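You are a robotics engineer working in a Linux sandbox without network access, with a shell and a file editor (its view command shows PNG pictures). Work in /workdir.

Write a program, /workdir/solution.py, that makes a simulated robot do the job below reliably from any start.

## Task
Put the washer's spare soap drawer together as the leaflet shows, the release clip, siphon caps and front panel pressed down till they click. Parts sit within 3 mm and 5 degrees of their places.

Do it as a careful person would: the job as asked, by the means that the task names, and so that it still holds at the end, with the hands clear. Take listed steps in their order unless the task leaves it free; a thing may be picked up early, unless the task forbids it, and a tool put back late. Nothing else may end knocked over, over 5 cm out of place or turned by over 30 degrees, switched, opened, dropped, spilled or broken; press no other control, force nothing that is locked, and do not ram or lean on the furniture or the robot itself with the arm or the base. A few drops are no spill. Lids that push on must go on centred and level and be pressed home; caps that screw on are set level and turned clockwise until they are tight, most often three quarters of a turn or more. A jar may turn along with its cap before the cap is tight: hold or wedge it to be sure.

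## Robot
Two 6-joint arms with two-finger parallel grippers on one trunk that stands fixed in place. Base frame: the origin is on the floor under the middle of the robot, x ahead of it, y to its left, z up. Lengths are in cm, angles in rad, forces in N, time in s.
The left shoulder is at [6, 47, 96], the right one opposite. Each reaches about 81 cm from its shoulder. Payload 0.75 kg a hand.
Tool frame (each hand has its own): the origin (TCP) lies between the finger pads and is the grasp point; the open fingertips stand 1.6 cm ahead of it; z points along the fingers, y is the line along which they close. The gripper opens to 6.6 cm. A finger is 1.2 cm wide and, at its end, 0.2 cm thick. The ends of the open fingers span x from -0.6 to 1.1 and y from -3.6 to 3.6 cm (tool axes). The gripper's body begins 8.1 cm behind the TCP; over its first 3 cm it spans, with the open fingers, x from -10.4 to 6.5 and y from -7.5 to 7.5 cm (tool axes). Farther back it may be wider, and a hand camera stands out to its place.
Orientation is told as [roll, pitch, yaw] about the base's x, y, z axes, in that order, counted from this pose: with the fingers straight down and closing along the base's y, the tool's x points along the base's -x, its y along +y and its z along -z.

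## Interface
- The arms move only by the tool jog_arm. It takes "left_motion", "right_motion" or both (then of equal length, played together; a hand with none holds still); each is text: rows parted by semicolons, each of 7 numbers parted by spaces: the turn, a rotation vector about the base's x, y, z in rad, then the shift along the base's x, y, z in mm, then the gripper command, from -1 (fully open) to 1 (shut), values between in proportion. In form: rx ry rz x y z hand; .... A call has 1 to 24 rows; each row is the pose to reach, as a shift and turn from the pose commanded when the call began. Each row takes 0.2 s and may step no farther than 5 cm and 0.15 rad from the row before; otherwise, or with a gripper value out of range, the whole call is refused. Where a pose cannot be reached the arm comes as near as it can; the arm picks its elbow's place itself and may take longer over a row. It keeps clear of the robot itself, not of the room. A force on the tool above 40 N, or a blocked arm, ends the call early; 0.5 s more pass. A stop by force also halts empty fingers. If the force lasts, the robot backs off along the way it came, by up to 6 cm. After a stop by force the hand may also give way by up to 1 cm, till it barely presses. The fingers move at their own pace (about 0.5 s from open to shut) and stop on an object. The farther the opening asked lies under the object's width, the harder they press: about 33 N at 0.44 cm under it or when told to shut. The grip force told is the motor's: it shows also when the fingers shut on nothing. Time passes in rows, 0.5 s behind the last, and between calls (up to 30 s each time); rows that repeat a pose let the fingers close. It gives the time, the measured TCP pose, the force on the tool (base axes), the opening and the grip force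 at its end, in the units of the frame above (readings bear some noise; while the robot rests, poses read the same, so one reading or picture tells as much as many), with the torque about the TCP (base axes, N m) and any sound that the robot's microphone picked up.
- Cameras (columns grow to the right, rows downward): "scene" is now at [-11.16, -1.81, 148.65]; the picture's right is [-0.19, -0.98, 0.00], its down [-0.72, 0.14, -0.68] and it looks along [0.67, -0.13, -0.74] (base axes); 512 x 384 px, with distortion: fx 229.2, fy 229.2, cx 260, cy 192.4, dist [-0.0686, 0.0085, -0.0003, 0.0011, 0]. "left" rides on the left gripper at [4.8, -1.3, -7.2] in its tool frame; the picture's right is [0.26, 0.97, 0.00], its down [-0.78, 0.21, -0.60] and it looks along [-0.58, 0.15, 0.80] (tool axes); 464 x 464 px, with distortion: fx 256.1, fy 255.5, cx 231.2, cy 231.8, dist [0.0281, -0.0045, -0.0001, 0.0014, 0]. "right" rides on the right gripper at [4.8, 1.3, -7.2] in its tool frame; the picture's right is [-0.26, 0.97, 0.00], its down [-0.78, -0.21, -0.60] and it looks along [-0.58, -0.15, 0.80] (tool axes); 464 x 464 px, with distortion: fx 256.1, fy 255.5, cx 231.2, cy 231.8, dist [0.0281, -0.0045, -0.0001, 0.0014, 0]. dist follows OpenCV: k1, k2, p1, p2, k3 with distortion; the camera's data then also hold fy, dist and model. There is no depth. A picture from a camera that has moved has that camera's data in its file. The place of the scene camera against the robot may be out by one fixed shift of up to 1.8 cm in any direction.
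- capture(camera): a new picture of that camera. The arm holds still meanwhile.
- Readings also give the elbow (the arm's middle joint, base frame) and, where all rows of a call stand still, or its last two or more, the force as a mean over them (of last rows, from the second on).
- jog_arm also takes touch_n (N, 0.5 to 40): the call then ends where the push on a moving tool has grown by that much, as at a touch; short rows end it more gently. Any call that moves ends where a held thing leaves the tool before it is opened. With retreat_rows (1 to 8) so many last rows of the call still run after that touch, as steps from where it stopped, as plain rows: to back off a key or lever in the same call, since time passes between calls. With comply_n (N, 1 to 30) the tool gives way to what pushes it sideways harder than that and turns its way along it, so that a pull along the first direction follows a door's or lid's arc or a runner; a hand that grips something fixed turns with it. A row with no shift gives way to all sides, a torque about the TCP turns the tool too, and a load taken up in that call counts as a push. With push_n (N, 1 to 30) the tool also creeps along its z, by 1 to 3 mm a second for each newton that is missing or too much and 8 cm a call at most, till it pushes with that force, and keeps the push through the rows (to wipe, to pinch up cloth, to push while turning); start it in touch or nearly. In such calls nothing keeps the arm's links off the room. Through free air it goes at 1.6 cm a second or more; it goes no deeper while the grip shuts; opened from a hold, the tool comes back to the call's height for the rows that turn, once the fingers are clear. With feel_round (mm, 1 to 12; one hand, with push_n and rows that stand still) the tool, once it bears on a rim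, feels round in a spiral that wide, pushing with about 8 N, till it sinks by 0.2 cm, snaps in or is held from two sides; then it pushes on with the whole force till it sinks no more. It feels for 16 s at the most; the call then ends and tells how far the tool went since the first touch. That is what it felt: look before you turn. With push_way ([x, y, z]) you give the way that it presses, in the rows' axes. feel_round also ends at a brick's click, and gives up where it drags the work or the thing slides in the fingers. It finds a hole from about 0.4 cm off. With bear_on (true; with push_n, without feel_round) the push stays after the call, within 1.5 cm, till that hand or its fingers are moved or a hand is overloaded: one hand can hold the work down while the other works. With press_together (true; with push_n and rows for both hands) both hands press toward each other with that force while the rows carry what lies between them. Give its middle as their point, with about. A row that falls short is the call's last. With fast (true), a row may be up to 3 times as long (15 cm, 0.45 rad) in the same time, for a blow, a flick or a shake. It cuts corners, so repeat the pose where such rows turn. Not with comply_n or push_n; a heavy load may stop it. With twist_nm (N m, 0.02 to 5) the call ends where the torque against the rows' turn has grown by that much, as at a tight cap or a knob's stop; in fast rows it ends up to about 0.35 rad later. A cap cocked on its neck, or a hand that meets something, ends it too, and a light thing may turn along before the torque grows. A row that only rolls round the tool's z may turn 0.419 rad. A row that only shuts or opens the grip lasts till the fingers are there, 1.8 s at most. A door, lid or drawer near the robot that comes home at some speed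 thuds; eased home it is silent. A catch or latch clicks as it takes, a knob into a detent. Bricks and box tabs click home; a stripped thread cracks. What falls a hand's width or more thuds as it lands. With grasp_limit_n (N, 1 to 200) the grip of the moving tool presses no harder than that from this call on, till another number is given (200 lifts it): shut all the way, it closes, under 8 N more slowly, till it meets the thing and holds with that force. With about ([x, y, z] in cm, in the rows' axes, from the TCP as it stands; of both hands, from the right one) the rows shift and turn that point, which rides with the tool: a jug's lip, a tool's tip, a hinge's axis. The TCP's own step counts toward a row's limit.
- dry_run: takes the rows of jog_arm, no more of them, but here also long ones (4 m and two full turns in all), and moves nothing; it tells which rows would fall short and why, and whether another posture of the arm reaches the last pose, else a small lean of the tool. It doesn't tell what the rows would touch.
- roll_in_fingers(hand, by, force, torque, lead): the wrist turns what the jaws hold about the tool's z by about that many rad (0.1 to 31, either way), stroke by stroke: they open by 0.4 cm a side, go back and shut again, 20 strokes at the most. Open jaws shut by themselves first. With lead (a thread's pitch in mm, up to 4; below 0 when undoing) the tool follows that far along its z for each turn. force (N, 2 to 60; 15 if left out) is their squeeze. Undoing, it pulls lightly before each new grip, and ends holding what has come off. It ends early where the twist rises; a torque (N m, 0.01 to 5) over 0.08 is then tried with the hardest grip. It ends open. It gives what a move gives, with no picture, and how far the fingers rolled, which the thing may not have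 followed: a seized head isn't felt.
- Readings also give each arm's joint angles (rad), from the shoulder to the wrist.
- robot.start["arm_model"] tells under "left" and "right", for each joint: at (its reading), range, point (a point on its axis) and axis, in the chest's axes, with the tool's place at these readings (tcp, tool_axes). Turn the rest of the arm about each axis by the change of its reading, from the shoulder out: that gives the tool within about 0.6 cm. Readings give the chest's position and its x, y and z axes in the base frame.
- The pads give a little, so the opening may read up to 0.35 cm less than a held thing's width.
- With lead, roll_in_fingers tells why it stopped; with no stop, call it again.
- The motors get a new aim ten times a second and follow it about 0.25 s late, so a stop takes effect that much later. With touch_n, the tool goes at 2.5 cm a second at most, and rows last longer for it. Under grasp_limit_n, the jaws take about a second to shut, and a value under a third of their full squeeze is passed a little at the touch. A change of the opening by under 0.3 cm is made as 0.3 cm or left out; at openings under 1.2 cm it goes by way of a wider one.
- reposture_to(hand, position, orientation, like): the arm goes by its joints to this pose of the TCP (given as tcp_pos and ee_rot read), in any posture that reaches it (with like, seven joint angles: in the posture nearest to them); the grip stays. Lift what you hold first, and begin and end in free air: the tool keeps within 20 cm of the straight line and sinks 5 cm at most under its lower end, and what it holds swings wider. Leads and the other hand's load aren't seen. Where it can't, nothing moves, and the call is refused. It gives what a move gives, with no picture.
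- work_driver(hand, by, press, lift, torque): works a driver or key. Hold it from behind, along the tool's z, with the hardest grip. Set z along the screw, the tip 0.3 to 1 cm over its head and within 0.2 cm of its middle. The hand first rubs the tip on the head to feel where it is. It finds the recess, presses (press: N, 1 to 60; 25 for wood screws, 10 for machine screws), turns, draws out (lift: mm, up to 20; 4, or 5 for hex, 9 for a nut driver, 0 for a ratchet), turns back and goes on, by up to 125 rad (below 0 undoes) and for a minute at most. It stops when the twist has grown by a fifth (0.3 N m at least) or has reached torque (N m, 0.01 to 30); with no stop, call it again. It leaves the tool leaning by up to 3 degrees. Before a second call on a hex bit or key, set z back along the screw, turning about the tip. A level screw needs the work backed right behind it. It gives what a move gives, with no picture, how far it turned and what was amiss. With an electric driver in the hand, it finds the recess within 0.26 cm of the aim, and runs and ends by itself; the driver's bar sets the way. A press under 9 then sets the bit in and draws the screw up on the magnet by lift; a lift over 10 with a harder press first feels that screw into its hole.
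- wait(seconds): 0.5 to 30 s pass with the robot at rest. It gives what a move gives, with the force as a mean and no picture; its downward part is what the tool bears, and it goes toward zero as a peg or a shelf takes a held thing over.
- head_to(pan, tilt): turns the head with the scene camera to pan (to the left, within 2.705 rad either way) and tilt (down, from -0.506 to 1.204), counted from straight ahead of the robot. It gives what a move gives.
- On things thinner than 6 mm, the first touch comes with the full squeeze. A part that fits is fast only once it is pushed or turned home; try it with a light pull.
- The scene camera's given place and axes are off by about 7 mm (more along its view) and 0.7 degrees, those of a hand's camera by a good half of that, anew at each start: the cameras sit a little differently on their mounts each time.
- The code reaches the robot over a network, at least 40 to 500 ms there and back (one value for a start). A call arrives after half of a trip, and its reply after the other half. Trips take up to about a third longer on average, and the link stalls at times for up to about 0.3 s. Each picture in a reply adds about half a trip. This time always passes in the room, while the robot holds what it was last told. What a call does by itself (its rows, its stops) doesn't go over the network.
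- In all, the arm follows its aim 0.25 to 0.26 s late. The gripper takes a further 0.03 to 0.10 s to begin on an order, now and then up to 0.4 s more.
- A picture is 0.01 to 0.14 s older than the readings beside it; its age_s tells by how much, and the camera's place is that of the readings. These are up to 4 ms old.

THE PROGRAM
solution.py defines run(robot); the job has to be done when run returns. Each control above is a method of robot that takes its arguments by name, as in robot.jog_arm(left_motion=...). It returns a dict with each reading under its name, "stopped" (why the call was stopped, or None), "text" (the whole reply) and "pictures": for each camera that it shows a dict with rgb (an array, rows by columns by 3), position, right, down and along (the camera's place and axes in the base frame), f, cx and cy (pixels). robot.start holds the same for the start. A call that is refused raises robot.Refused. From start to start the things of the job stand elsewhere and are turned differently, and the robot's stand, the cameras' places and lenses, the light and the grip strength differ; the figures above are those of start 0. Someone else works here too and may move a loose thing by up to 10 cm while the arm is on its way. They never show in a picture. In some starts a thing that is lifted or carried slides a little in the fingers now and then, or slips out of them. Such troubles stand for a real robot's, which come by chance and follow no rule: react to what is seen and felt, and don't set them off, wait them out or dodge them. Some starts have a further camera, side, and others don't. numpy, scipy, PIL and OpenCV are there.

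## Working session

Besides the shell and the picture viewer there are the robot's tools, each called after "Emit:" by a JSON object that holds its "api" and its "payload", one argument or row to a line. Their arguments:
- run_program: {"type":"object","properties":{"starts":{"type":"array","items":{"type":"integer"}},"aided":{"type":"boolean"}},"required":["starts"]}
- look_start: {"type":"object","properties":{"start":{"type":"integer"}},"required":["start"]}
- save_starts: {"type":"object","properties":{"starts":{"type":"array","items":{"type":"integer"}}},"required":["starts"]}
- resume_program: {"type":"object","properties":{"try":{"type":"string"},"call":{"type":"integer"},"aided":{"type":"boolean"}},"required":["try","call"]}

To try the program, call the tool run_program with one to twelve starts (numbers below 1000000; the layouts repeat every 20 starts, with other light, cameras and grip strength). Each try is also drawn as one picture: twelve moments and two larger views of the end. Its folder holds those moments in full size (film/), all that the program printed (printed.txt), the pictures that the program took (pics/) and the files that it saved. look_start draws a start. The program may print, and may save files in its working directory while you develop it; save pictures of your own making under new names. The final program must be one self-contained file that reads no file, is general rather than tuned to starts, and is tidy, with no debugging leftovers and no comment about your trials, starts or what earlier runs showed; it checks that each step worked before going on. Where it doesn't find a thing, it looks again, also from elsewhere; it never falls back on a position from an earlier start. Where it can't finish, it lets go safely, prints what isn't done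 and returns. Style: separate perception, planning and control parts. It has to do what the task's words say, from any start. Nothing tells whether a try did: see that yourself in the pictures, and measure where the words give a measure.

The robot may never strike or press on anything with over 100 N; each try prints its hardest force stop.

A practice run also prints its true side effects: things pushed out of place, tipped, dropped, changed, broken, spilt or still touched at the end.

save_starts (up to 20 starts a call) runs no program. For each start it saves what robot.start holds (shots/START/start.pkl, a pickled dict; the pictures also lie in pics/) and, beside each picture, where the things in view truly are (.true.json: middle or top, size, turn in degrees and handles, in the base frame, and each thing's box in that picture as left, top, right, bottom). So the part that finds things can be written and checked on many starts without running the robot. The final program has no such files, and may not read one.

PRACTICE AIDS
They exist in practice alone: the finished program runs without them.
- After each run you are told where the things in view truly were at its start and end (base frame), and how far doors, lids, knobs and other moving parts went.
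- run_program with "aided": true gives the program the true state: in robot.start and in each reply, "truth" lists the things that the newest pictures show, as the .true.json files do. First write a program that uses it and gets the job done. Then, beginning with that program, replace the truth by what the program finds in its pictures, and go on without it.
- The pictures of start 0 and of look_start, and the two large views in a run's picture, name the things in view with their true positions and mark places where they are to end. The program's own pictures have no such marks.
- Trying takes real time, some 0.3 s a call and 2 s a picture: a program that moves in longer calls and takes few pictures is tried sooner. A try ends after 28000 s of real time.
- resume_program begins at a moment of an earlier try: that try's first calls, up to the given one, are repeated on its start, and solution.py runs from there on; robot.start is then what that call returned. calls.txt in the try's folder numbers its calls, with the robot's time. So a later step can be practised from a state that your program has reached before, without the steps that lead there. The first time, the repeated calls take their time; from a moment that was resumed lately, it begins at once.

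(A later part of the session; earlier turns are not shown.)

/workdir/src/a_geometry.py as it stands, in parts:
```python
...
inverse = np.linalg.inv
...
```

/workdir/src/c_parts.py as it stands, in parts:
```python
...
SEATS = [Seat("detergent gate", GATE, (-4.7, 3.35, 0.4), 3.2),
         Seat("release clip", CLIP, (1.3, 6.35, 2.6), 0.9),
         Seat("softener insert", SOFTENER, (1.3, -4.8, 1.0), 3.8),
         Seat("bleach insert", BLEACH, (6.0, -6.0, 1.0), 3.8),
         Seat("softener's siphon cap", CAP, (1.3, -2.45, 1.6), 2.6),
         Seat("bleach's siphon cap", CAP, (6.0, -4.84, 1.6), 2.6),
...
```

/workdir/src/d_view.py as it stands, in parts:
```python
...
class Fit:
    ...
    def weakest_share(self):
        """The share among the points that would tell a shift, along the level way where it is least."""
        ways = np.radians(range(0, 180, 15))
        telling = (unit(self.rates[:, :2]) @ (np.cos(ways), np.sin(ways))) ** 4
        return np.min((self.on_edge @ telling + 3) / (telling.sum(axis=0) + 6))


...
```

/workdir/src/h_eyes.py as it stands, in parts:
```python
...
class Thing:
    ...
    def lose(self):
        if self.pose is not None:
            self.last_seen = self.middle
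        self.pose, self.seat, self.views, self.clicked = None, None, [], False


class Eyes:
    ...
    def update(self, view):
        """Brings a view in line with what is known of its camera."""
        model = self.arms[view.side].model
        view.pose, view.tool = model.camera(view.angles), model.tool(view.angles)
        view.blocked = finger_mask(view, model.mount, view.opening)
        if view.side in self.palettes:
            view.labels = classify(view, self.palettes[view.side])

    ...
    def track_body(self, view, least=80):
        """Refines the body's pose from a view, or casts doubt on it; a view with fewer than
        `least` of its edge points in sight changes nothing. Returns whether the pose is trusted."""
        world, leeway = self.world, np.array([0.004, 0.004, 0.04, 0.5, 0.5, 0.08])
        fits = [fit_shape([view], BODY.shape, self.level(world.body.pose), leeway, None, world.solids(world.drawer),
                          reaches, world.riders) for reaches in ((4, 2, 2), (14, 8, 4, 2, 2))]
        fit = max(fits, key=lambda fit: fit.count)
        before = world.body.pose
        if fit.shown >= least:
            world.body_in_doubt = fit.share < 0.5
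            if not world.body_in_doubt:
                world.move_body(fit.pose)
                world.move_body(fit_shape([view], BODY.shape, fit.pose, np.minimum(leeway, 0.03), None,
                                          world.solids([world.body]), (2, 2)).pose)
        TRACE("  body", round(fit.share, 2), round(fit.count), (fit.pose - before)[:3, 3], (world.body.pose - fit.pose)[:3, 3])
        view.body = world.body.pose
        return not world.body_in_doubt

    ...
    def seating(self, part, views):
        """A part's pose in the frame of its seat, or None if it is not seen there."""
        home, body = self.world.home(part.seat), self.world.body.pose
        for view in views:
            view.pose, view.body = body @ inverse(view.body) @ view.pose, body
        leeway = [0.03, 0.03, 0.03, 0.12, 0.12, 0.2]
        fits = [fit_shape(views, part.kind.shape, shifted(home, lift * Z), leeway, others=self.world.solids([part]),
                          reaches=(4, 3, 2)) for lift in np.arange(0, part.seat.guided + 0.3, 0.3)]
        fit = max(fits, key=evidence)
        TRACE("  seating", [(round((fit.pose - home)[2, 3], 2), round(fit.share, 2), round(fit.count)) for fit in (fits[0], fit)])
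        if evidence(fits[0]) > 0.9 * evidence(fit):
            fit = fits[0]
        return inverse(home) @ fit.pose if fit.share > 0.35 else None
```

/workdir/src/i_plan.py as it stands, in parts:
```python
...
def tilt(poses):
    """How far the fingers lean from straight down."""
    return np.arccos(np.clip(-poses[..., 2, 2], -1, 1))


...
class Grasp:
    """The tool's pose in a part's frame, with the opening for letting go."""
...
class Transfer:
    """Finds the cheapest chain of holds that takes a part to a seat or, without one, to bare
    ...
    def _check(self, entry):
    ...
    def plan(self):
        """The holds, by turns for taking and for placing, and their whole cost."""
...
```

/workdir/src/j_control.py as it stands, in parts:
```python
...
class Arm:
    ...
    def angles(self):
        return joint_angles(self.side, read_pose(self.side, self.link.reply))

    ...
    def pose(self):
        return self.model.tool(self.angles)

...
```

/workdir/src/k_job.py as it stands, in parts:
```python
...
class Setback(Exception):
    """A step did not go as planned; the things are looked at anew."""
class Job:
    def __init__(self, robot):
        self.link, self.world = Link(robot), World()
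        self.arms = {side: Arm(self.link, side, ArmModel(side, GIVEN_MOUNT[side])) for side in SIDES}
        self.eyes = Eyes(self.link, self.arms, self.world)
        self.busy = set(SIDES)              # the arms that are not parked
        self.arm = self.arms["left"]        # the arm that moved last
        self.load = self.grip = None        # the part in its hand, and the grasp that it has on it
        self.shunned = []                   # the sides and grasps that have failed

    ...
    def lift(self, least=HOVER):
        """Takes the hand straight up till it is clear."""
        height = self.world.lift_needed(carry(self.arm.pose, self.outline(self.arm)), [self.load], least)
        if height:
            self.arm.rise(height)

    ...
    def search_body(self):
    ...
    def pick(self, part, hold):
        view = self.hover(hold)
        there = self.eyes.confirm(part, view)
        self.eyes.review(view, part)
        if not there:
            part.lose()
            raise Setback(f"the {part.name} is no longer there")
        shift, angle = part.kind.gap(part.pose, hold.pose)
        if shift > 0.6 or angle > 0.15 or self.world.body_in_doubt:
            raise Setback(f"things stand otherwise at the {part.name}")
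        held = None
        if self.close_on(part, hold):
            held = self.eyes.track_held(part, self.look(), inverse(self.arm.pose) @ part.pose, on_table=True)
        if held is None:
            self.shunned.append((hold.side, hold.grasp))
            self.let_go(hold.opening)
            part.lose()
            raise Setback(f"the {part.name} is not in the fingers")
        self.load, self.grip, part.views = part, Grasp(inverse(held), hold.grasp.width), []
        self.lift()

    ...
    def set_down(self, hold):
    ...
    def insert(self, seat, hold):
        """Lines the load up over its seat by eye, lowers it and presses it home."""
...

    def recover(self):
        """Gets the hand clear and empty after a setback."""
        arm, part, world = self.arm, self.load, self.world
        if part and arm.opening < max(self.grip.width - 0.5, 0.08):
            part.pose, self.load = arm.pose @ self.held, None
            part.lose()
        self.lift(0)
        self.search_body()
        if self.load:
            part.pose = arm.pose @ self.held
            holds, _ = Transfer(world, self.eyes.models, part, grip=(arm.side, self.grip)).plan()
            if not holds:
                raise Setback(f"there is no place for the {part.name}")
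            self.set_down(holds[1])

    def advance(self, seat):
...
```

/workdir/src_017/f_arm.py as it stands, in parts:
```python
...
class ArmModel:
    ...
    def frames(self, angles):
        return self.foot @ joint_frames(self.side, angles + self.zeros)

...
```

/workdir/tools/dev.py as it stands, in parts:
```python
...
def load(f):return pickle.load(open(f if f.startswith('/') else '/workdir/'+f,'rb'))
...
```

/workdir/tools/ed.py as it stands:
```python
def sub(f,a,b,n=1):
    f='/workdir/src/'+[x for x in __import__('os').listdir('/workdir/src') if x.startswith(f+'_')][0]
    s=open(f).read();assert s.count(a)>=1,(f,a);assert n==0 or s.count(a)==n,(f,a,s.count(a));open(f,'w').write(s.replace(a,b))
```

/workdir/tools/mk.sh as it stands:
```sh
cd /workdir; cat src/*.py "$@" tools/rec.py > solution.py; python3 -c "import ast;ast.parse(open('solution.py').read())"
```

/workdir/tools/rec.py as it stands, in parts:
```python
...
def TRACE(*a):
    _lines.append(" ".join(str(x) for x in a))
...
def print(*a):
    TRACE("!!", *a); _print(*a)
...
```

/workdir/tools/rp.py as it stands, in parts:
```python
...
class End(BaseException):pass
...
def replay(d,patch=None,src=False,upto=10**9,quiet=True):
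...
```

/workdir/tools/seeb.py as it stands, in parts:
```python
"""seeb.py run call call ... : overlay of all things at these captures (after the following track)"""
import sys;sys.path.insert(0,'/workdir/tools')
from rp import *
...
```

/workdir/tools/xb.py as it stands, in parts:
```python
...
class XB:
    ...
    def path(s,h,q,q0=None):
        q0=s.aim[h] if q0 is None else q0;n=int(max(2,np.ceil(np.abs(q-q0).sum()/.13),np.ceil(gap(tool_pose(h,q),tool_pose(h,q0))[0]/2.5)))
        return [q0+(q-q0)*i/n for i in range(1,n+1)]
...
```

```bash
cd /workdir; python3 - <<'E'
import sys;sys.path.insert(0,'/workdir/tools')
from ed import sub
sub('h','world.body_in_doubt = fit.share < 0.5','world.body_in_doubt = fit.weakest_share() < 0.42')
sub('h','TRACE("  body", round(fit.share, 2), round(fit.count),','TRACE("  body", round(fit.weakest_share(), 2), fit.shown,')
sub('h','''        TRACE("  seating", [(round((fit.pose - home)[2, 3], 2), round(fit.share, 2), round(fit.count)) for fit in (fits[0], fit)])''','''        TRACE("  fits", np.array([((fit.pose - home)[2, 3], fit.share, fit.count) for fit in (fits[0], fit)]).ravel())''')
sub('k','''        self.shunned = []  ''','''        self.taken = None                   # the hold with which that part was taken
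        self.shunned = []  ''')
sub('k','''        self.load, self.grip, part.views = part, Grasp(inverse(held), hold.grasp.width), []
''','''        self.load, self.grip, self.taken, part.views = part, Grasp(inverse(held), hold.grasp.width), hold, []
''')
sub('k','''    def recover(self):
        """Gets the hand clear and empty after a setback."""
        arm, part, world = self.arm, self.load, self.world
        if part and arm.opening < max(self.grip.width - 0.5, 0.08):
            part.pose, self.load = arm.pose @ self.held, None
            part.lose()
        self.lift(0)
        self.search_body()
        if self.load:
            part.pose = arm.pose @ self.held
            holds, _ = Transfer(world, self.eyes.models, part, grip=(arm.side, self.grip)).plan()
            if not holds:
                raise Setback(f"there is no place for the {part.name}")
            self.set_down(holds[1])
''','''    def recover(self):
        """Gets the hand clear and empty after a setback."""
        arm, part = self.arm, self.load
        if part and arm.opening < max(self.grip.width - 0.5, 0.08):
            part.pose, self.load = arm.pose @ self.held, None
            part.lose()
        self.lift(0)
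        with contextlib.suppress(Setback):
            self.search_body()
        if self.load:
            part.pose = arm.pose @ self.held
            holds, _ = Transfer(self.world, self.eyes.models, part, grip=(arm.side, self.grip)).plan()
            self.set_down(holds[1] if holds else self.taken)
''')
E
for n in 21 28 35; do echo == $n; grep -v "^    \[\|held\|pic" runs/018_start$n/trace.txt | cut -c1-130 | awk '/!!/{exit} 1' | grep -v "^  body\|np.float" | head -70; done
```

```text
== 21
slide [-1.5  3. ] 12.0
   settle 1 0.2
  grasp [-0.06  0.06 -0.05] opening 0.26 0.3
body search False [54.57 14.49 73.69]
detergent gate [('l', 0, 1.4), ('l', 0, 1.4)] t 201.4
   settle 2 0.3
  grasp [-0.08  0.03 -0.05] opening 1.28 1.4
  miss [-0.27  0.02  5.45] [-0.13  0.05 -0.22]
   settle 1 0.5
  miss [-0.01  0.01  3.61] [ 0.18 -0.28 -0.14]
  miss [-0.05  0.05  0.08] [ 0.12  0.01 -0.1 ]
  press 6 [ 0.01  0.04 -0.06] [ 1.  -0.6  9.3] 0.801
  clicked False drop 0.0
  seating detergent gate [-0.06 -0.05  0.03] 1.3
release clip [('r', 20, 2.4), ('r', 20, 2.4), ('l', 20, 2.4), ('l', 20, 2.4)] t 251.2
   settle 2 0.7
  grasp [0.08 0.03 0.01] opening 2.3 2.4
   settle 1 0.4
  down [0.02 0.04 0.18]
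release clip [('l', 20, 2.4), ('l', 20, 2.4)] t 303.8
   settle 2 0.4
  grasp [-0.03  0.11  0.03] opening 2.3 2.4
  miss [0.03 0.2  3.15] [-0.44 -0.25  0.22]
   settle 3 0.7
  miss [-0.08  0.02  1.33] [ 0.   -0.14  0.18]
  miss [0.05 0.03 0.2 ] [-0.32 -0.07  0.03]
  press 14 [-0.06  0.05 -0.16] [ 3.4 -1.3 18.5] 0.954
# 155 jog_arm snap None False
  press 24 [-0.03  0.07 -0.26] [ 1.7 -1.  25.5] 0.974
  clicked True drop 0.0
  seating release clip [-0.05  0.17  0.1 ] 0.4
softener insert [('l', 20, 4.3), ('l', 20, 4.3)] t 352.7
   settle 2 0.7
  grasp [-0.01  0.06 -0.04] opening 4.16 4.3
  miss [-0.    0.13  5.93] [ 0.96 -0.62 -0.26]
   settle 3 0.8
== 28
slide [-12.   6.] 0.0
front panel [('r', 5, 1.95), ('r', 5, 1.95)] t 96.8
   settle 2 0.5
  grasp [-0.1  -0.04 -0.08] opening 1.79 1.95
   settle 2 0.1
  down [0.04 0.08 0.06]
slide [-12.   6.] 0.0
   settle 1 0.6
  grasp [-0.05  0.09 -0.12] opening 0.23 0.3
body search False [45.69  7.55 73.84]
detergent gate [('l', 0, 1.4), ('l', 0, 1.4)] t 204.3
   settle 2 0.4
  grasp [-0.02 -0.    0.05] opening 1.29 1.4
  miss [ 0.04 -0.11  5.68] [-0.7   0.19  0.07]
   settle 1 0.6
  miss [0.15 0.02 3.71] [ 0.31 -0.68 -0.27]
   settle 3 0.7
  miss [0.11 0.08 3.79] [-0.04 -1.   -0.  ]
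   settle 6 0.7
  miss [ 0.11 -0.03  3.6 ] [-0.2  -1.53 -0.13]
  miss [0.14 0.02 0.26] [-0.28 -2.04  0.06]
  press 6 [ 0.08 -0.1   0.03] [-8.1  6.9  9. ] 0.919
  clicked False drop 0.0
  seating detergent gate [0.01 0.05 0.1 ] 0.2
release clip [('r', 20, 2.4), ('r', 20, 2.4), ('l', 20, 2.4), ('l', 20, 2.4)] t 270.4
   settle 2 0.7
  grasp [-0.03 -0.01  0.02] opening 2.26 2.4
   settle 1 0.4
  down [0.01 0.06 0.08]
release clip [('l', 20, 2.4), ('l', 20, 2.4)] t 308.6
   settle 2 0.4
  grasp [-0.12  0.17 -0.06] opening 2.3 2.4
  miss [0.13 0.05 3.27] [-0.04 -0.99 -0.4 ]
   settle 3 0.7
  miss [-0.03  0.    1.29] [ 0.07 -0.59 -0.01]
  miss [ 0.03 -0.01  0.12] [-0.31 -0.45 -0.41]
  press 14 [ 0.01 -0.   -0.02] [-3.   2.6 18.6] 0.987
  press 24 [ 0.01  0.01 -0.02] [ 2.2 -1.4 28.3] 1.009
# 185 jog_arm snap None False
  press 34 [ 0.02  0.06 -0.13] [ 5.2 -3.6 36.8] 1.031
  clicked True drop 0.0
  seating release clip [-0.01 -0.07  0.14] 1.6
softener insert [('l', 0, 4.3), ('l', 0, 4.3)] t 351.6
   settle 1 0.2
  grasp [ 0.03 -0.05 -0.05] opening 4.17 4.3
  miss [-0.05  0.02  6.28] [ 0.56 -0.24 -0.08]
   settle 4 0.9
  miss [0.04 0.02 4.3 ] [-0.1  -0.18  0.2 ]
  miss [0.02 0.06 0.46] [-0.19 -0.34  0.33]
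  clicked False drop 0.25
  seating softener insert [ 0.02  0.06 -0.  ] 0.8
bleach insert [('r', 10, 4.3), ('r', 10, 4.3)] t 392.3
   settle 2 0.8
  grasp [-0.06 -0.09 -0.01] opening 4.17 4.3
  miss [0.01 0.05 6.21] [-0.67 -0.21 -0.23]
   settle 2 0.9
  miss [0.08 0.05 4.17] [-0.14 -0.3   0.03]
  miss [ 0.01 -0.05  1.64] [ 0.15 -0.39  0.35]
  clicked False drop 1.5
  seating bleach insert [ 0.03 -0.06  0.16] 1.4
siphon cap [('r', 30, 1.8), ('r', 30, 1.8)] t 433.4
   settle 1 1.0
  grasp [ 0.03 -0.01 -0.09] opening 1.64 1.8
  miss [ 0.17 -0.3   4.93] [-0.19 -0.39 -0.08]
   settle 13 0.7
  miss [ 0.05 -0.11  2.93] [-1.18 -0.77 -0.77]
   settle 14 7.8
== 35
detergent gate [('l', 0, 1.4), ('l', 0, 1.4)] t 96.8
   settle 2 0.8
  grasp [-0.01  0.04  0.06] opening 1.29 1.4
  miss [-0.13 -0.02  5.61] [0.22 0.31 0.22]
   settle 2 0.7
  miss [-0.    0.04  3.54] [0.11 0.26 0.23]
  miss [ 0.   -0.02  0.14] [ 0.16 -0.07  0.41]
  press 6 [-0.04  0.01 -0.08] [ 3.4 -1.3 10.4] 0.851
  clicked False drop 0.0
  seating detergent gate [-0.01 -0.02  0.08] 0.4
slide [0. 6.] 0.0
   settle 1 0.9
  grasp [-0.12  0.1   0.06] opening 0.25 0.3
body search False [50.6  23.34 73.72]
release clip [('l', 40, 3.2), ('l', 40, 3.2)] t 201.0
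   settle 1 0.5
  grasp [-0.06  0.11 -0.02] opening 3.14 3.2
  miss [ 0.06 -0.09  3.38] [ 0.08  1.04 -0.64]
   settle 2 0.6
  miss [-0.   -0.04  1.29] [-0.74 -0.51  0.27]
  miss [-0.11  0.01  0.24] [-0.69 -2.15  0.89]
  press 14 [-0.04  0.01 -0.08] [ 2.  -0.9 17.8] 0.901
# 112 jog_arm snap None False
  press 24 [-0.   -0.01 -0.14] [ 1.9 -1.9 28.5] 0.921
  clicked True drop 0.0
  seating release clip [-0.13 -0.03  0.07] 2.0
softener insert [('l', 0, 4.3), ('l', 0, 4.3)] t 237.7
   settle 1 0.6
  grasp [-0.07 -0.02 -0.07] opening 4.16 4.3
  miss [ 0.12 -0.06  6.33] [-0.19  0.17  0.19]
   settle 3 0.3
  miss [ 0.07 -0.03  4.17] [-0.04  0.21 -0.15]
  miss [-0.06 -0.03  0.44] [-0.16  0.04  0.15]
  clicked False drop 0.25
  seating softener insert [-0.01  0.02  0.01] 0.5
bleach insert [('l', 20, 4.3), ('l', 20, 4.3)] t 281.5
   settle 1 0.5
  grasp [-0.08  0.14 -0.22] opening 4.16 4.3
  miss [ 0.11 -0.06  6.21] [ 0.26 -0.54 -0.18]
   settle 1 0.5
  miss [-0.01  0.    4.26] [ 0.3  -0.22 -0.26]
  miss [-0.01  0.03  1.88] [0.47 0.18 0.25]
  clicked False drop 1.75
  seating bleach insert [ 0.02  0.06 -0.05] 0.3
siphon cap [('l', 10, 1.8), ('l', 10, 1.8)] t 319.2
   settle 2 1.0
  grasp [-0.03  0.02  0.03] opening 1.65 1.8
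  miss [-0.24 -0.15  4.63] [ 0.49  0.23 -0.04]
   settle 2 0.7
  miss [ 0.09 -0.01  3.17] [-0.45  0.48  0.  ]
  miss [-0.08 -0.03  0.01] [-0.49  0.73  0.41]
  press 14 [-0.    0.04 -0.15] [ 2.5 -1.3 15.7] 0.82
# 208 jog_arm snap None False
  press 24 [-0.02  0.06 -0.24] [-3.5  2.3 24.6] 0.837
  clicked True drop 0.0
  seating siphon cap [-0.09  0.2   0.01] 0.0
siphon cap [('l', 30, 1.8), ('l', 30, 1.8), ('r', 30, 1.8), ('r', 60, 1.8), ('l', 10, 1.8), ('l', 9, 1.8)] t 367.7
   settle 2 0.5
  grasp [ 0.09 -0.09  0.07] opening 1.67 1.8
   settle 1 0.6
  down [-0.02  0.03  0.06]
siphon cap [('r', 30, 1.8), ('r', 60, 1.8), ('l', 0, 1.8), ('l', 0, 1.8)] t 399.6
   settle 2 0.8
  grasp [-0.03 -0.03  0.06] opening 1.67 1.8
   settle 1 0.2
  down [0.02 0.15 0.2 ]
siphon cap [('l', 0, 1.8), ('l', 0, 1.8)] t 444.7
   settle 1 0.3
  grasp [-0.01  0.12  0.02] opening 1.65 1.8
  miss [-0.03 -0.26  5.16] [ 0.05 -0.2   0.25]
```

```bash
cd /workdir; grep -v "^    \[" runs/018_start28/trace.txt | awk '/^detergent gate/{p=1} /^release/{p=0} p' | grep "held\|pic\|miss"| cut -c1-120; python3 - <<'E'
import pickle
R=pickle.load(open('/workdir/runs/018_start28/rec.pkl','rb'))
for i,(n,k,o) in enumerate(R[85:150],85):
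    if n=='capture':print(i,[(t['centre'],t['yaw'],t['tilt']) for t in o['truth'] if 'gate' in t['name']],o.get('left_width'))
E
```

```text
# 87 pic
# 98 pic
  held 0.68 162 [ 0.02 -0.02  0.03] [-0.21  0.08  0.03]
# 102 pic
  held 0.64 152 [ 0.01 -0.02  0.03] [-0.46  0.03 -0.02]
  miss [ 0.04 -0.11  5.68] [-0.7   0.19  0.07]
# 104 pic
  held 0.67 159 [0.05 0.01 0.04] [ 0.12 -0.6   0.01]
  miss [0.15 0.02 3.71] [ 0.31 -0.68 -0.27]
# 108 pic
  held 0.64 151 [0.06 0.01 0.05] [-0.01 -0.69 -0.03]
  miss [0.11 0.08 3.79] [-0.04 -1.   -0.  ]
# 115 pic
  held 0.62 144 [ 0.12 -0.    0.08] [-0.22 -1.26 -0.01]
  miss [ 0.11 -0.03  3.6 ] [-0.2  -1.53 -0.13]
# 127 pic
  held 0.67 112 [-0.   -0.01  0.02] [-0.03  0.07 -0.05]
  miss [0.14 0.02 0.26] [-0.28 -2.04  0.06]
# 132 pic
85 [([32.5, 14.4, 76.8], 88.0, 0)] None
87 [([32.5, 14.4, 76.8], 88.0, 0)] None
98 [([32.4, 14.4, 76.8], 88.0, 0)] None
102 [([49.1, 11.9, 82.8], -100.0, 1)] None
104 [([49.2, 11.8, 80.8], -100.0, 0)] None
108 [([49.3, 11.9, 80.8], -100.0, 0)] None
115 [([49.2, 12.0, 80.5], -100.0, 1)] None
127 [([49.3, 12.1, 77.2], -100.0, 0)] None
132 [([49.4, 12.0, 77.2], -100.0, 0)] None
135 [([49.4, 12.0, 77.2], -100.0, 0)] None
146 [([49.4, 12.0, 77.2], -100.0, 0)] None
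149 [([49.4, 12.0, 77.2], -100.0, 0)] None
```

```bash
cd /workdir; sh tools/mk.sh; python3 -c "
import sys;sys.path.insert(0,'tools')
from rp import *
ns=replay('018_start35',src=True,upto=130)"
```

```text
replay: End('end at 130')
```

Emit:
{"api": "run_program", "payload": {
  "starts": [41,48,55],
  "aided": true
}}

```text
start 41: the program ran to its end; ended at 1071 s after 587 calls; force stops 0; side effects: none; picture: runs/019_start41/film.png
truly, at the start (base frame, cm): soap drawer body middle [55.5, 11.8, 76.4], turned 3.0 degrees; softener insert middle [39.9, 22.4, 75.9], turned -43.0 degrees; bleach insert middle [34.4, -12.5, 75.9], turned -84.0 degrees; liquid detergent gate middle [40.5, 8.9, 76.8], turned 106.0 degrees; siphon cap middle [43.0, -11.8, 74.9], turned -105.0 degrees; siphon cap middle [53.6, -14.2, 74.9], turned -100.0 degrees; release clip middle [50.5, -3.2, 75.1], turned 90.0 degrees; drawer front panel middle [31.1, 3.4, 75.2], turned 89.0 degrees; almond nougat box middle [35.0, 35.0, 75.3], turned -88.0 degrees; saffron tin middle [49.5, 35.5, 75.2], turned -95.0 degrees; olive soap box middle [34.0, 43.8, 75.7], turned -88.0 degrees; sewing kit tin middle [48.0, 44.0, 75.2], turned -92.0 degrees; soap drawer leaflet middle [76.4, 6.0, 87.3], turned -90.0 degrees
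truly, at the end (base frame, cm): soap drawer body middle [52.9, 15.2, 76.4], turned -8.0 degrees; softener insert middle [53.5, 10.3, 76.9], turned -8.0 degrees; bleach insert middle [58.0, 8.4, 76.9], turned -8.0 degrees; liquid detergent gate middle [48.7, 19.1, 77.2], turned 172.0 degrees; siphon cap middle [53.8, 12.6, 78.0], turned -25.0 degrees; siphon cap middle [58.1, 9.6, 78.0], turned -33.0 degrees; release clip middle [55.1, 21.3, 77.7], turned 172.0 degrees; drawer front panel middle [51.3, 4.4, 77.7], turned -8.0 degrees; olive soap box middle [34.0, 43.8, 75.7], turned -88.0 degrees; almond nougat box middle [35.0, 35.0, 75.3], turned -88.0 degrees; sewing kit tin middle [48.0, 44.0, 75.2], turned -92.0 degrees; saffron tin middle [49.5, 35.5, 75.2], turned -95.0 degrees; brown parcel carton back bottom flap middle [31.6, 62.5, 75.2], turned to 0.0 degrees (shut 90.0, open 0.0); brown parcel carton back wall middle [41.0, 62.5, 75.2], turned to 178.0 degrees (shut 90.0, open 0.0); brown parcel carton right top flap middle [50.0, 59.0, 74.5], turned to -0.0 degrees (shut 90.0, open 0.0); brown parcel carton back top flap middle [50.4, 62.5, 75.2], turned to 0.0 degrees (shut 90.0, open 0.0)
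truly, parts that move: brown parcel carton right top flap turns from 90 (shut) to 0 (open) degrees: -0 at the start, -0 to -0 on the way, -0 at the end; brown parcel carton right wall turns from 90 (shut) to 0 (open) degrees: 2 at the start, 2 to 2 on the way, 2 at the end; brown parcel carton back top flap turns from 90 (shut) to 0 (open) degrees: 0 at the start, 0 to 0 on the way, 0 at the end; brown parcel carton back wall turns from 90 (shut) to 0 (open) degrees: 178 at the start, 178 to 178 on the way, 178 at the end; brown parcel carton back bottom flap turns from 90 (shut) to 0 (open) degrees: 0 at the start, 0 to 0 on the way, 0 at the end; brown parcel carton right bottom flap turns from 90 (shut) to 0 (open) degrees: -0 at the start, -0 to -0 on the way, -0 at the end
softener's siphon cap: the siphon cap is no longer there
front panel: stopped in row 1 (left hand): the held thing left the tool; the commanded pose is now the measured one
calls 588 pics 107 cpu 87

start 48: the program ran to its end; ended at 614 s after 227 calls; force stops 0; side effects: none; picture: runs/019_start48/film.png
truly, at the start (base frame, cm): soap drawer body middle [57.0, 1.9, 76.4], turned -99.0 degrees; softener insert middle [53.9, 20.6, 75.9], turned -75.0 degrees; bleach insert middle [44.9, -18.6, 75.9], turned -166.0 degrees; liquid detergent gate middle [32.5, 14.4, 76.8], turned 88.0 degrees; siphon cap middle [55.0, -13.9, 76.4], turned 0.0 degrees; siphon cap middle [57.9, -20.1, 76.4], turned -33.0 degrees; release clip middle [60.0, -15.2, 75.1], turned 142.0 degrees; drawer front panel middle [39.4, -0.5, 75.2], turned 89.0 degrees; almond nougat box middle [40.0, 30.0, 75.3], turned -88.0 degrees; olive soap box middle [39.0, 38.8, 75.7], turned -88.0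 degrees; saffron tin middle [54.5, 30.5, 75.2], turned -95.0 degrees; sewing kit tin middle [53.0, 39.0, 75.2], turned -92.0 degrees
truly, at the end (base frame, cm): soap drawer body middle [45.3, 7.9, 76.4], turned -100.0 degrees; softener insert middle [53.9, 20.6, 75.9], turned -75.0 degrees; bleach insert middle [44.9, -18.6, 75.9], turned -166.0 degrees; liquid detergent gate middle [49.4, 11.9, 77.2], turned -100.0 degrees; siphon cap middle [55.0, -13.9, 76.4], turned 0.0 degrees; siphon cap middle [57.9, -20.1, 76.4], turned -33.0 degrees; release clip middle [60.0, -15.2, 75.1], turned 142.0 degrees; drawer front panel middle [33.3, -12.1, 75.2], turned 91.0 degrees; olive soap box middle [39.0, 38.8, 75.7], turned -88.0 degrees; almond nougat box middle [40.0, 30.0, 75.3], turned -88.0 degrees; brown parcel carton right bottom flap middle [37.0, 54.0, 74.5], turned to -0.0 degrees (shut 90.0, open 0.0); brown parcel carton back bottom flap middle [36.6, 57.5, 75.2], turned to 0.0 degrees (shut 90.0, open 0.0); brown parcel carton right wall middle [46.0, 54.0, 74.5], turned to 2.0 degrees (shut 90.0, open 0.0); sewing kit tin middle [53.0, 39.0, 75.2], turned -92.0 degrees; brown parcel carton back wall middle [46.0, 57.5, 75.2], turned to 178.0 degrees (shut 90.0, open 0.0); saffron tin middle [54.5, 30.5, 75.2], turned -95.0 degrees
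truly, parts that move: brown parcel carton right bottom flap turns from 90 (shut) to 0 (open) degrees: -0 at the start, -0 to -0 on the way, -0 at the end; brown parcel carton back wall turns from 90 (shut) to 0 (open) degrees: 178 at the start, 178 to 178 on the way, 178 at the end; brown parcel carton back top flap turns from 90 (shut) to 0 (open) degrees: 0 at the start, 0 to 0 on the way, 0 at the end; brown parcel carton back bottom flap turns from 90 (shut) to 0 (open) degrees: 0 at the start, 0 to 0 on the way, 0 at the end; brown parcel carton right wall turns from 90 (shut) to 0 (open) degrees: 2 at the start, 2 to 2 on the way, 2 at the end; brown parcel carton right top flap turns from 90 (shut) to 0 (open) degrees: -0 at the start, -0 to -0 on the way, -0 at the end
release clip: no hand gets at the release clip
release clip: no hand gets at the release clip
release clip: no hand gets at the release clip
release clip: no hand gets at the release clip
release clip: no release clip is to be seen
release clip: no hand gets at the release clip
release clip: no release clip is to be seen
Stopping: the release clip could not be put in. Not done: release clip, softener insert, bleach insert, softener's siphon cap, bleach's siphon cap, front panel.
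calls 228 pics 62 cpu 108

start 55: the program ran to its end; ended at 456 s after 259 calls; force stops 0; side effects: none; picture: runs/019_start55/film.png
truly, at the start (base frame, cm): soap drawer body middle [50.2, 17.5, 76.4], turned -90.0 degrees; softener insert middle [26.8, 21.4, 75.9], turned 18.0 degrees; bleach insert middle [39.6, -4.8, 75.9], turned 82.0 degrees; liquid detergent gate middle [43.5, 35.5, 76.8], turned -116.0 degrees; siphon cap middle [48.1, 3.7, 76.4], turned -31.0 degrees; siphon cap middle [53.4, 2.2, 74.9], turned -68.0 degrees; release clip middle [60.4, 4.5, 75.1], turned 152.0 degrees; drawer front panel middle [34.4, 12.3, 75.2], turned 87.0 degrees; almond nougat box middle [35.0, 45.0, 75.3], turned -88.0 degrees; saffron tin middle [49.5, 45.5, 75.2], turned -95.0 degrees; olive soap box middle [34.0, 53.8, 75.7], turned -88.0 degrees; sewing kit tin middle [48.0, 54.0, 75.2], turned -92.0 degrees; soap drawer leaflet middle [75.8, 19.8, 87.3], turned -92.0 degrees
truly, at the end (base frame, cm): soap drawer body middle [49.9, 23.4, 76.4], turned -90.0 degrees; softener insert middle [45.1, 22.0, 76.9], turned -90.0 degrees; bleach insert middle [43.9, 17.3, 76.9], turned -90.0 degrees; liquid detergent gate middle [53.2, 28.1, 77.2], turned -90.0 degrees; siphon cap middle [47.5, 22.1, 78.0], turned -35.0 degrees; siphon cap middle [61.5, 0.3, 74.9], turned -107.0 degrees; release clip middle [56.2, 22.1, 77.7], turned 90.0 degrees; drawer front panel middle [34.4, 12.3, 75.2], turned 87.0 degrees; almond nougat box middle [35.0, 45.0, 75.3], turned -88.0 degrees; olive soap box middle [34.0, 53.8, 75.7], turned -88.0 degrees; saffron tin middle [49.5, 45.5, 75.2], turned -95.0 degrees; sewing kit tin middle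 [48.0, 54.0, 75.2], turned -92.0 degrees; brown parcel carton right bottom flap middle [32.0, 69.0, 74.5], turned to -0.0 degrees (shut 90.0, open 0.0)
truly, parts that move: brown parcel carton right top flap turns from 90 (shut) to 0 (open) degrees: -0 at the start, -0 to -0 on the way, -0 at the end; brown parcel carton right wall turns from 90 (shut) to 0 (open) degrees: 2 at the start, 2 to 2 on the way, 2 at the end; brown parcel carton right bottom flap turns from 90 (shut) to 0 (open) degrees: -0 at the start, -0 to -0 on the way, -0 at the end; brown parcel carton back top flap turns from 90 (shut) to 0 (open) degrees: 0 at the start, 0 to 0 on the way, 0 at the end; brown parcel carton back wall turns from 90 (shut) to 0 (open) degrees: 178 at the start, 178 to 178 on the way, 178 at the end; brown parcel carton back bottom flap turns from 90 (shut) to 0 (open) degrees: 0 at the start, 0 to 0 on the way, 0 at the end
bleach's siphon cap: the siphon cap is no longer there
bleach's siphon cap: no hand gets at the siphon cap
bleach's siphon cap: no hand gets at the siphon cap
bleach's siphon cap: no hand gets at the siphon cap
bleach's siphon cap: no hand gets at the siphon cap
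bleach's siphon cap: no hand gets at the siphon cap
bleach's siphon cap: no hand gets at the siphon cap
Stopping: the bleach's siphon cap could not be put in. Not done: bleach's siphon cap, front panel.
calls 260 pics 66 cpu 71
```

```bash
cd /workdir; cat > tools/tr.sh <<'E'
#!/bin/sh
# tr.sh run [from-pattern] : condensed trace
grep -v "^    \[\|held 0\|pic$\|  fits\|  body \|   settle" /workdir/runs/$1/trace.txt | cut -c1-125 | awk -v pat="$2" '$0~pat{p=1} p'
E
chmod +x tools/tr.sh; tools/tr.sh 019_start41 "^siphon" | head -120; echo; tools/tr.sh 019_start55 "^siphon" | head -24;  echo; tools/tr.sh 019_start48 "seating" | head -8
```

```text
siphon cap [('r', 0, 1.8), ('r', 0, 1.8), ('r', 30, 1.8), ('r', 60, 1.8), ('l', 10, 1.8), ('l', 10, 1.8)] t 551.8
  grasp [-0.13 -0.04  0.05] opening 1.64 1.8
  down [0.1  0.06 0.09]
siphon cap [('r', 30, 1.8), ('r', 60, 1.8), ('l', 10, 1.8), ('l', 10, 1.8)] t 593.9
  grasp [ 0.03 -0.04  0.04] opening 1.64 1.8
  down [0.04 0.08 0.28]
siphon cap [('l', 10, 1.8), ('l', 10, 1.8)] t 636.7
!! softener's siphon cap: the siphon cap is no longer there
search ['siphon cap'] [41.8   0.6  75.84]
search ['siphon cap'] [41.8   2.2  75.84]
search ['siphon cap'] [37.   -1.   75.84]
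search ['siphon cap'] [32.2  -1.   75.84]
siphon cap [('r', 0, 1.8), ('r', 0, 1.8), ('r', 30, 1.8), ('r', 60, 1.8), ('l', 10, 1.8), ('l', 10, 1.8)] t 668.2
  grasp [-0.05 -0.03  0.04] opening 1.64 1.8
  down [0.02 0.05 0.05]
search ['siphon cap'] [41.8   0.6  75.84]
search ['siphon cap'] [38.6  -4.2  75.84]
search ['siphon cap'] [38.6  -4.2  75.84]
siphon cap [('l', 10, 1.8), ('l', 10, 1.8)] t 723.8
  grasp [-0.01  0.03 -0.02] opening 1.64 1.8
  miss [-0.12  0.44  4.8 ] [1.16 0.39 0.2 ]
  miss [0.   0.02 2.98] [-0.77 -1.79  0.13]
  miss [0.03 0.04 0.12] [-1.21 -2.5   0.13]
  press 14 [ 0.02  0.01 -0.03] [ 5.  -2.  19.6] 0.943
# 412 jog_arm snap None False
  press 24 [-0.01  0.   -0.13] [-2.7  1.7 24.3] 0.964
  clicked True drop 0.0
  seating siphon cap [-0.03  0.04 -0.01] 1.2
siphon cap [('r', 30, 1.8), ('r', 60, 1.8), ('l', 30, 1.8), ('l', 30, 1.8)] t 780.2
  grasp [ 0.08 -0.05  0.06] opening 1.64 1.8
  down [0.01 0.09 0.23]
siphon cap [('l', 30, 1.8), ('l', 30, 1.8)] t 824.8
  grasp [-0.1   0.16 -0.09] opening 1.64 1.8
  miss [0.15 0.2  4.77] [-0.91  0.41 -0.14]
  miss [-0.08  0.03  3.26] [ 0.77 -0.46 -0.18]
  miss [0.06 0.   0.04] [ 0.45 -0.66  0.44]
  press 14 [-0.05  0.1  -0.15] [ 5.1 -4.1 15.6] 0.924
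  press 24 [-0.06  0.12 -0.16] [-6.2  4.4 24. ] 0.948
# 474 jog_arm snap None False
  press 34 [-0.08  0.13 -0.29] [11.7 -8.7 33.9] 0.971
  clicked True drop 0.0
  seating siphon cap [-0.08 -0.02 -0.08] 1.0
front panel [('l', 45, 1.95), ('l', 50, 1.95), ('l', 20, 1.4), ('l', 20, 1.4)] t 880.2
  grasp [-0.02  0.03  0.07] opening 1.79 1.95
  down [-0.03 -0.02  0.06]
front panel [('l', 20, 1.4), ('l', 20, 1.4)] t 920.3
  grasp [0.01 0.03 0.01] opening 1.33 1.4
# 516 jog_arm None stopped in row 1 (left hand): the held thing left the tool; the commanded pose is now the measured one Fal
!! front panel: stopped in row 1 (left hand): the held thing left the tool; the commanded pose is now the measured one
search ['front panel'] [33.8  23.   75.84]
search ['front panel'] [32.2  24.6  75.84]
search ['front panel'] [38.6  19.8  75.84]
front panel [('l', 20, 1.4), ('l', 20, 1.4)] t 956.8
  grasp [-0.04  0.05 -0.1 ] opening 1.33 1.4
  miss [0.1  0.05 6.86] [0.34 0.97 1.18]
  miss [-0.18 -0.06  5.22] [ 0.4   0.17 -0.59]
  miss [ 0.18 -0.13  5.49] [-0.04 -0.3   0.73]
  miss [-0.26  0.12  5.25] [-0.39  0.   -0.93]
  miss [ 0.2  -0.23  5.18] [0.39 0.19 0.76]
  miss [ 0.04 -0.    0.08] [0.7  0.25 0.09]
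# 575 jog_arm snap None False
  press 14 [ 0.    0.04 -0.11] [-3.5  4.5 20. ] 0.978
  clicked True drop 0.0
  seating front panel [-0.01  0.04 -0.  ] 0.6
  seating detergent gate [0.   0.04 0.02] 1.1
  seating release clip [-0.04  0.01 -0.  ] 1.4
  seating softener insert [-0.03  0.05 -0.01] 0.6
  seating bleach insert [-0.1  -0.01 -0.  ] 0.9
  seating siphon cap [ 0.01  0.07 -0.08] 0.6
  seating siphon cap [-0.05  0.04 -0.05] 0.1
  seating front panel [-0.03 -0.01 -0.08] 0.7
!! calls 588 pics 107 cpu 87

siphon cap [('l', 10, 1.8), ('l', 10, 1.8)] t 342.4
  grasp [0.   0.04 0.05] opening 1.65 1.8
  miss [0.08 0.   5.19] [-0.12  0.1  -0.16]
  miss [ 0.04 -0.05  3.11] [ 0.02 -0.37 -0.35]
  miss [0.09 0.05 0.2 ] [ 0.51 -0.73  0.53]
  press 14 [-0.05  0.05 -0.04] [-2.2  1.2 16.2] 0.593
# 215 jog_arm snap None False
  press 24 [-0.04  0.08 -0.14] [ 3.2 -1.4 23.5] 0.61
  clicked True drop 0.0
  seating siphon cap [ 0.02  0.05 -0.04] 1.1
siphon cap [('l', 30, 1.8), ('l', 30, 1.8), ('l', 30, 1.8), ('l', 60, 1.8)] t 380.6
!! bleach's siphon cap: the siphon cap is no longer there
search ['siphon cap'] [54.6   2.2  75.77]
search ['siphon cap'] [51.4   5.4  75.77]
search ['siphon cap'] [51.4   5.4  75.77]
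!! bleach's siphon cap: no hand gets at the siphon cap
search ['siphon cap'] [59.4   0.6  75.77]
search ['siphon cap'] [59.4   0.6  75.77]
search ['siphon cap'] [59.4   0.6  75.77]
!! bleach's siphon cap: no hand gets at the siphon cap
search ['siphon cap'] [59.4   0.6  75.77]
search ['siphon cap'] [59.4   0.6  75.77]
search ['siphon cap'] [59.4   0.6  75.77]
!! bleach's siphon cap: no hand gets at the siphon cap

  seating detergent gate [-0.02  0.03  0.03] 0.5
!! release clip: no hand gets at the release clip
search ['release clip'] [ 59.4 -10.6  75.7]
search ['release clip'] [ 54.6 -18.6  75.7]
search ['release clip'] [ 54.6 -18.6  75.7]
!! release clip: no hand gets at the release clip
search ['release clip'] [ 59.4 -10.6  75.7]
search ['release clip'] [ 70.6 -13.8  75.7]
```

View /workdir/runs/019_start41/film.png

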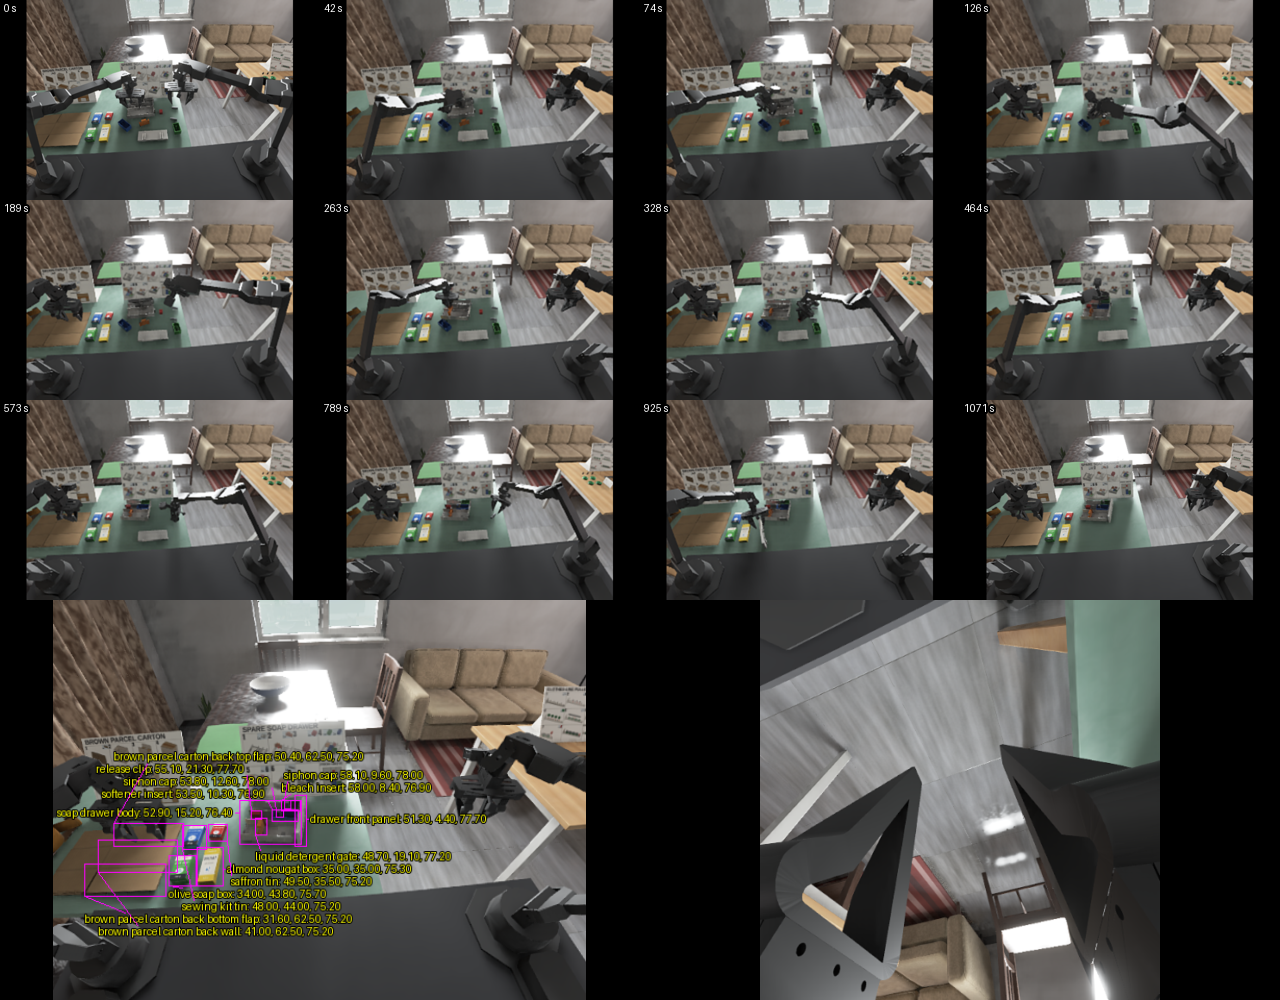

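```bash
cd /workdir; cat > /tmp/t10.py <<'E'
import sys;sys.path.insert(0,'/workdir/tools')
from rp import *
def patch(ns):
    def mr(s,part):raise End('room')
    ns['Job'].make_room=mr
ns=replay(sys.argv[1],patch);globals().update({k:v for k,v in ns.items() if not k.startswith('__')})
w=job.world;M=job.eyes.models;p=frames['advance']['part'];seat=frames['advance']['seat']
print(p.name,p.middle,p.pose[:3,:3],'leaflet',w.ground.leaflet,w.table,[(t.name[:6],t.middle) for t in w.things if t.pose is not None])
T=Transfer(w,M,p,seat);n0=np.flatnonzero(T.node==0);print('entries',len(T.node),'at start',len(n0),'at seat',(T.node==1).sum())
for e in list(n0)+list(np.flatnonzero(T.node==1)):
    c=T.cost[e];T._check(e);h=T.checked[e]
    if np.isfinite(T.cost[e]) or T.node[e]==0:print(T.node[e],h.side[0],h.grasp.width,round(57.3*tilt(h.tool)),M[h.side].angles(h.tool),round(c,1),round(T.cost[e],1))
print(Transfer(w,M,p,seat).plan()[1],Transfer(w,M,p).plan()[1])
g=w.ground;im=np.dstack([g.top*120+g.clutter*120,g.top*120,g.top*120]).astype(np.uint8)[::-1,::-1]
cv2.imwrite('/workdir/v/%s.png'%sys.argv[2],cv2.resize(im,None,fx=3,fy=3,interpolation=0))
pickle.dump([(t.pose,SEATS.index(t.seat) if t.seat else None) for t in w.things],open('/tmp/w%s.pkl'%sys.argv[2],'wb'))
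E
export OMP_NUM_THREADS=1; (python3 /tmp/t10.py 019_start48 b > /tmp/o1 & python3 /tmp/t10.py 019_start55 c > /tmp/o2; wait); cut -c1-600 /tmp/o1 | head -40; cut -c1-600 /tmp/o2 | head -30
```

```text
replay: End('room')
replay: End('room')
```

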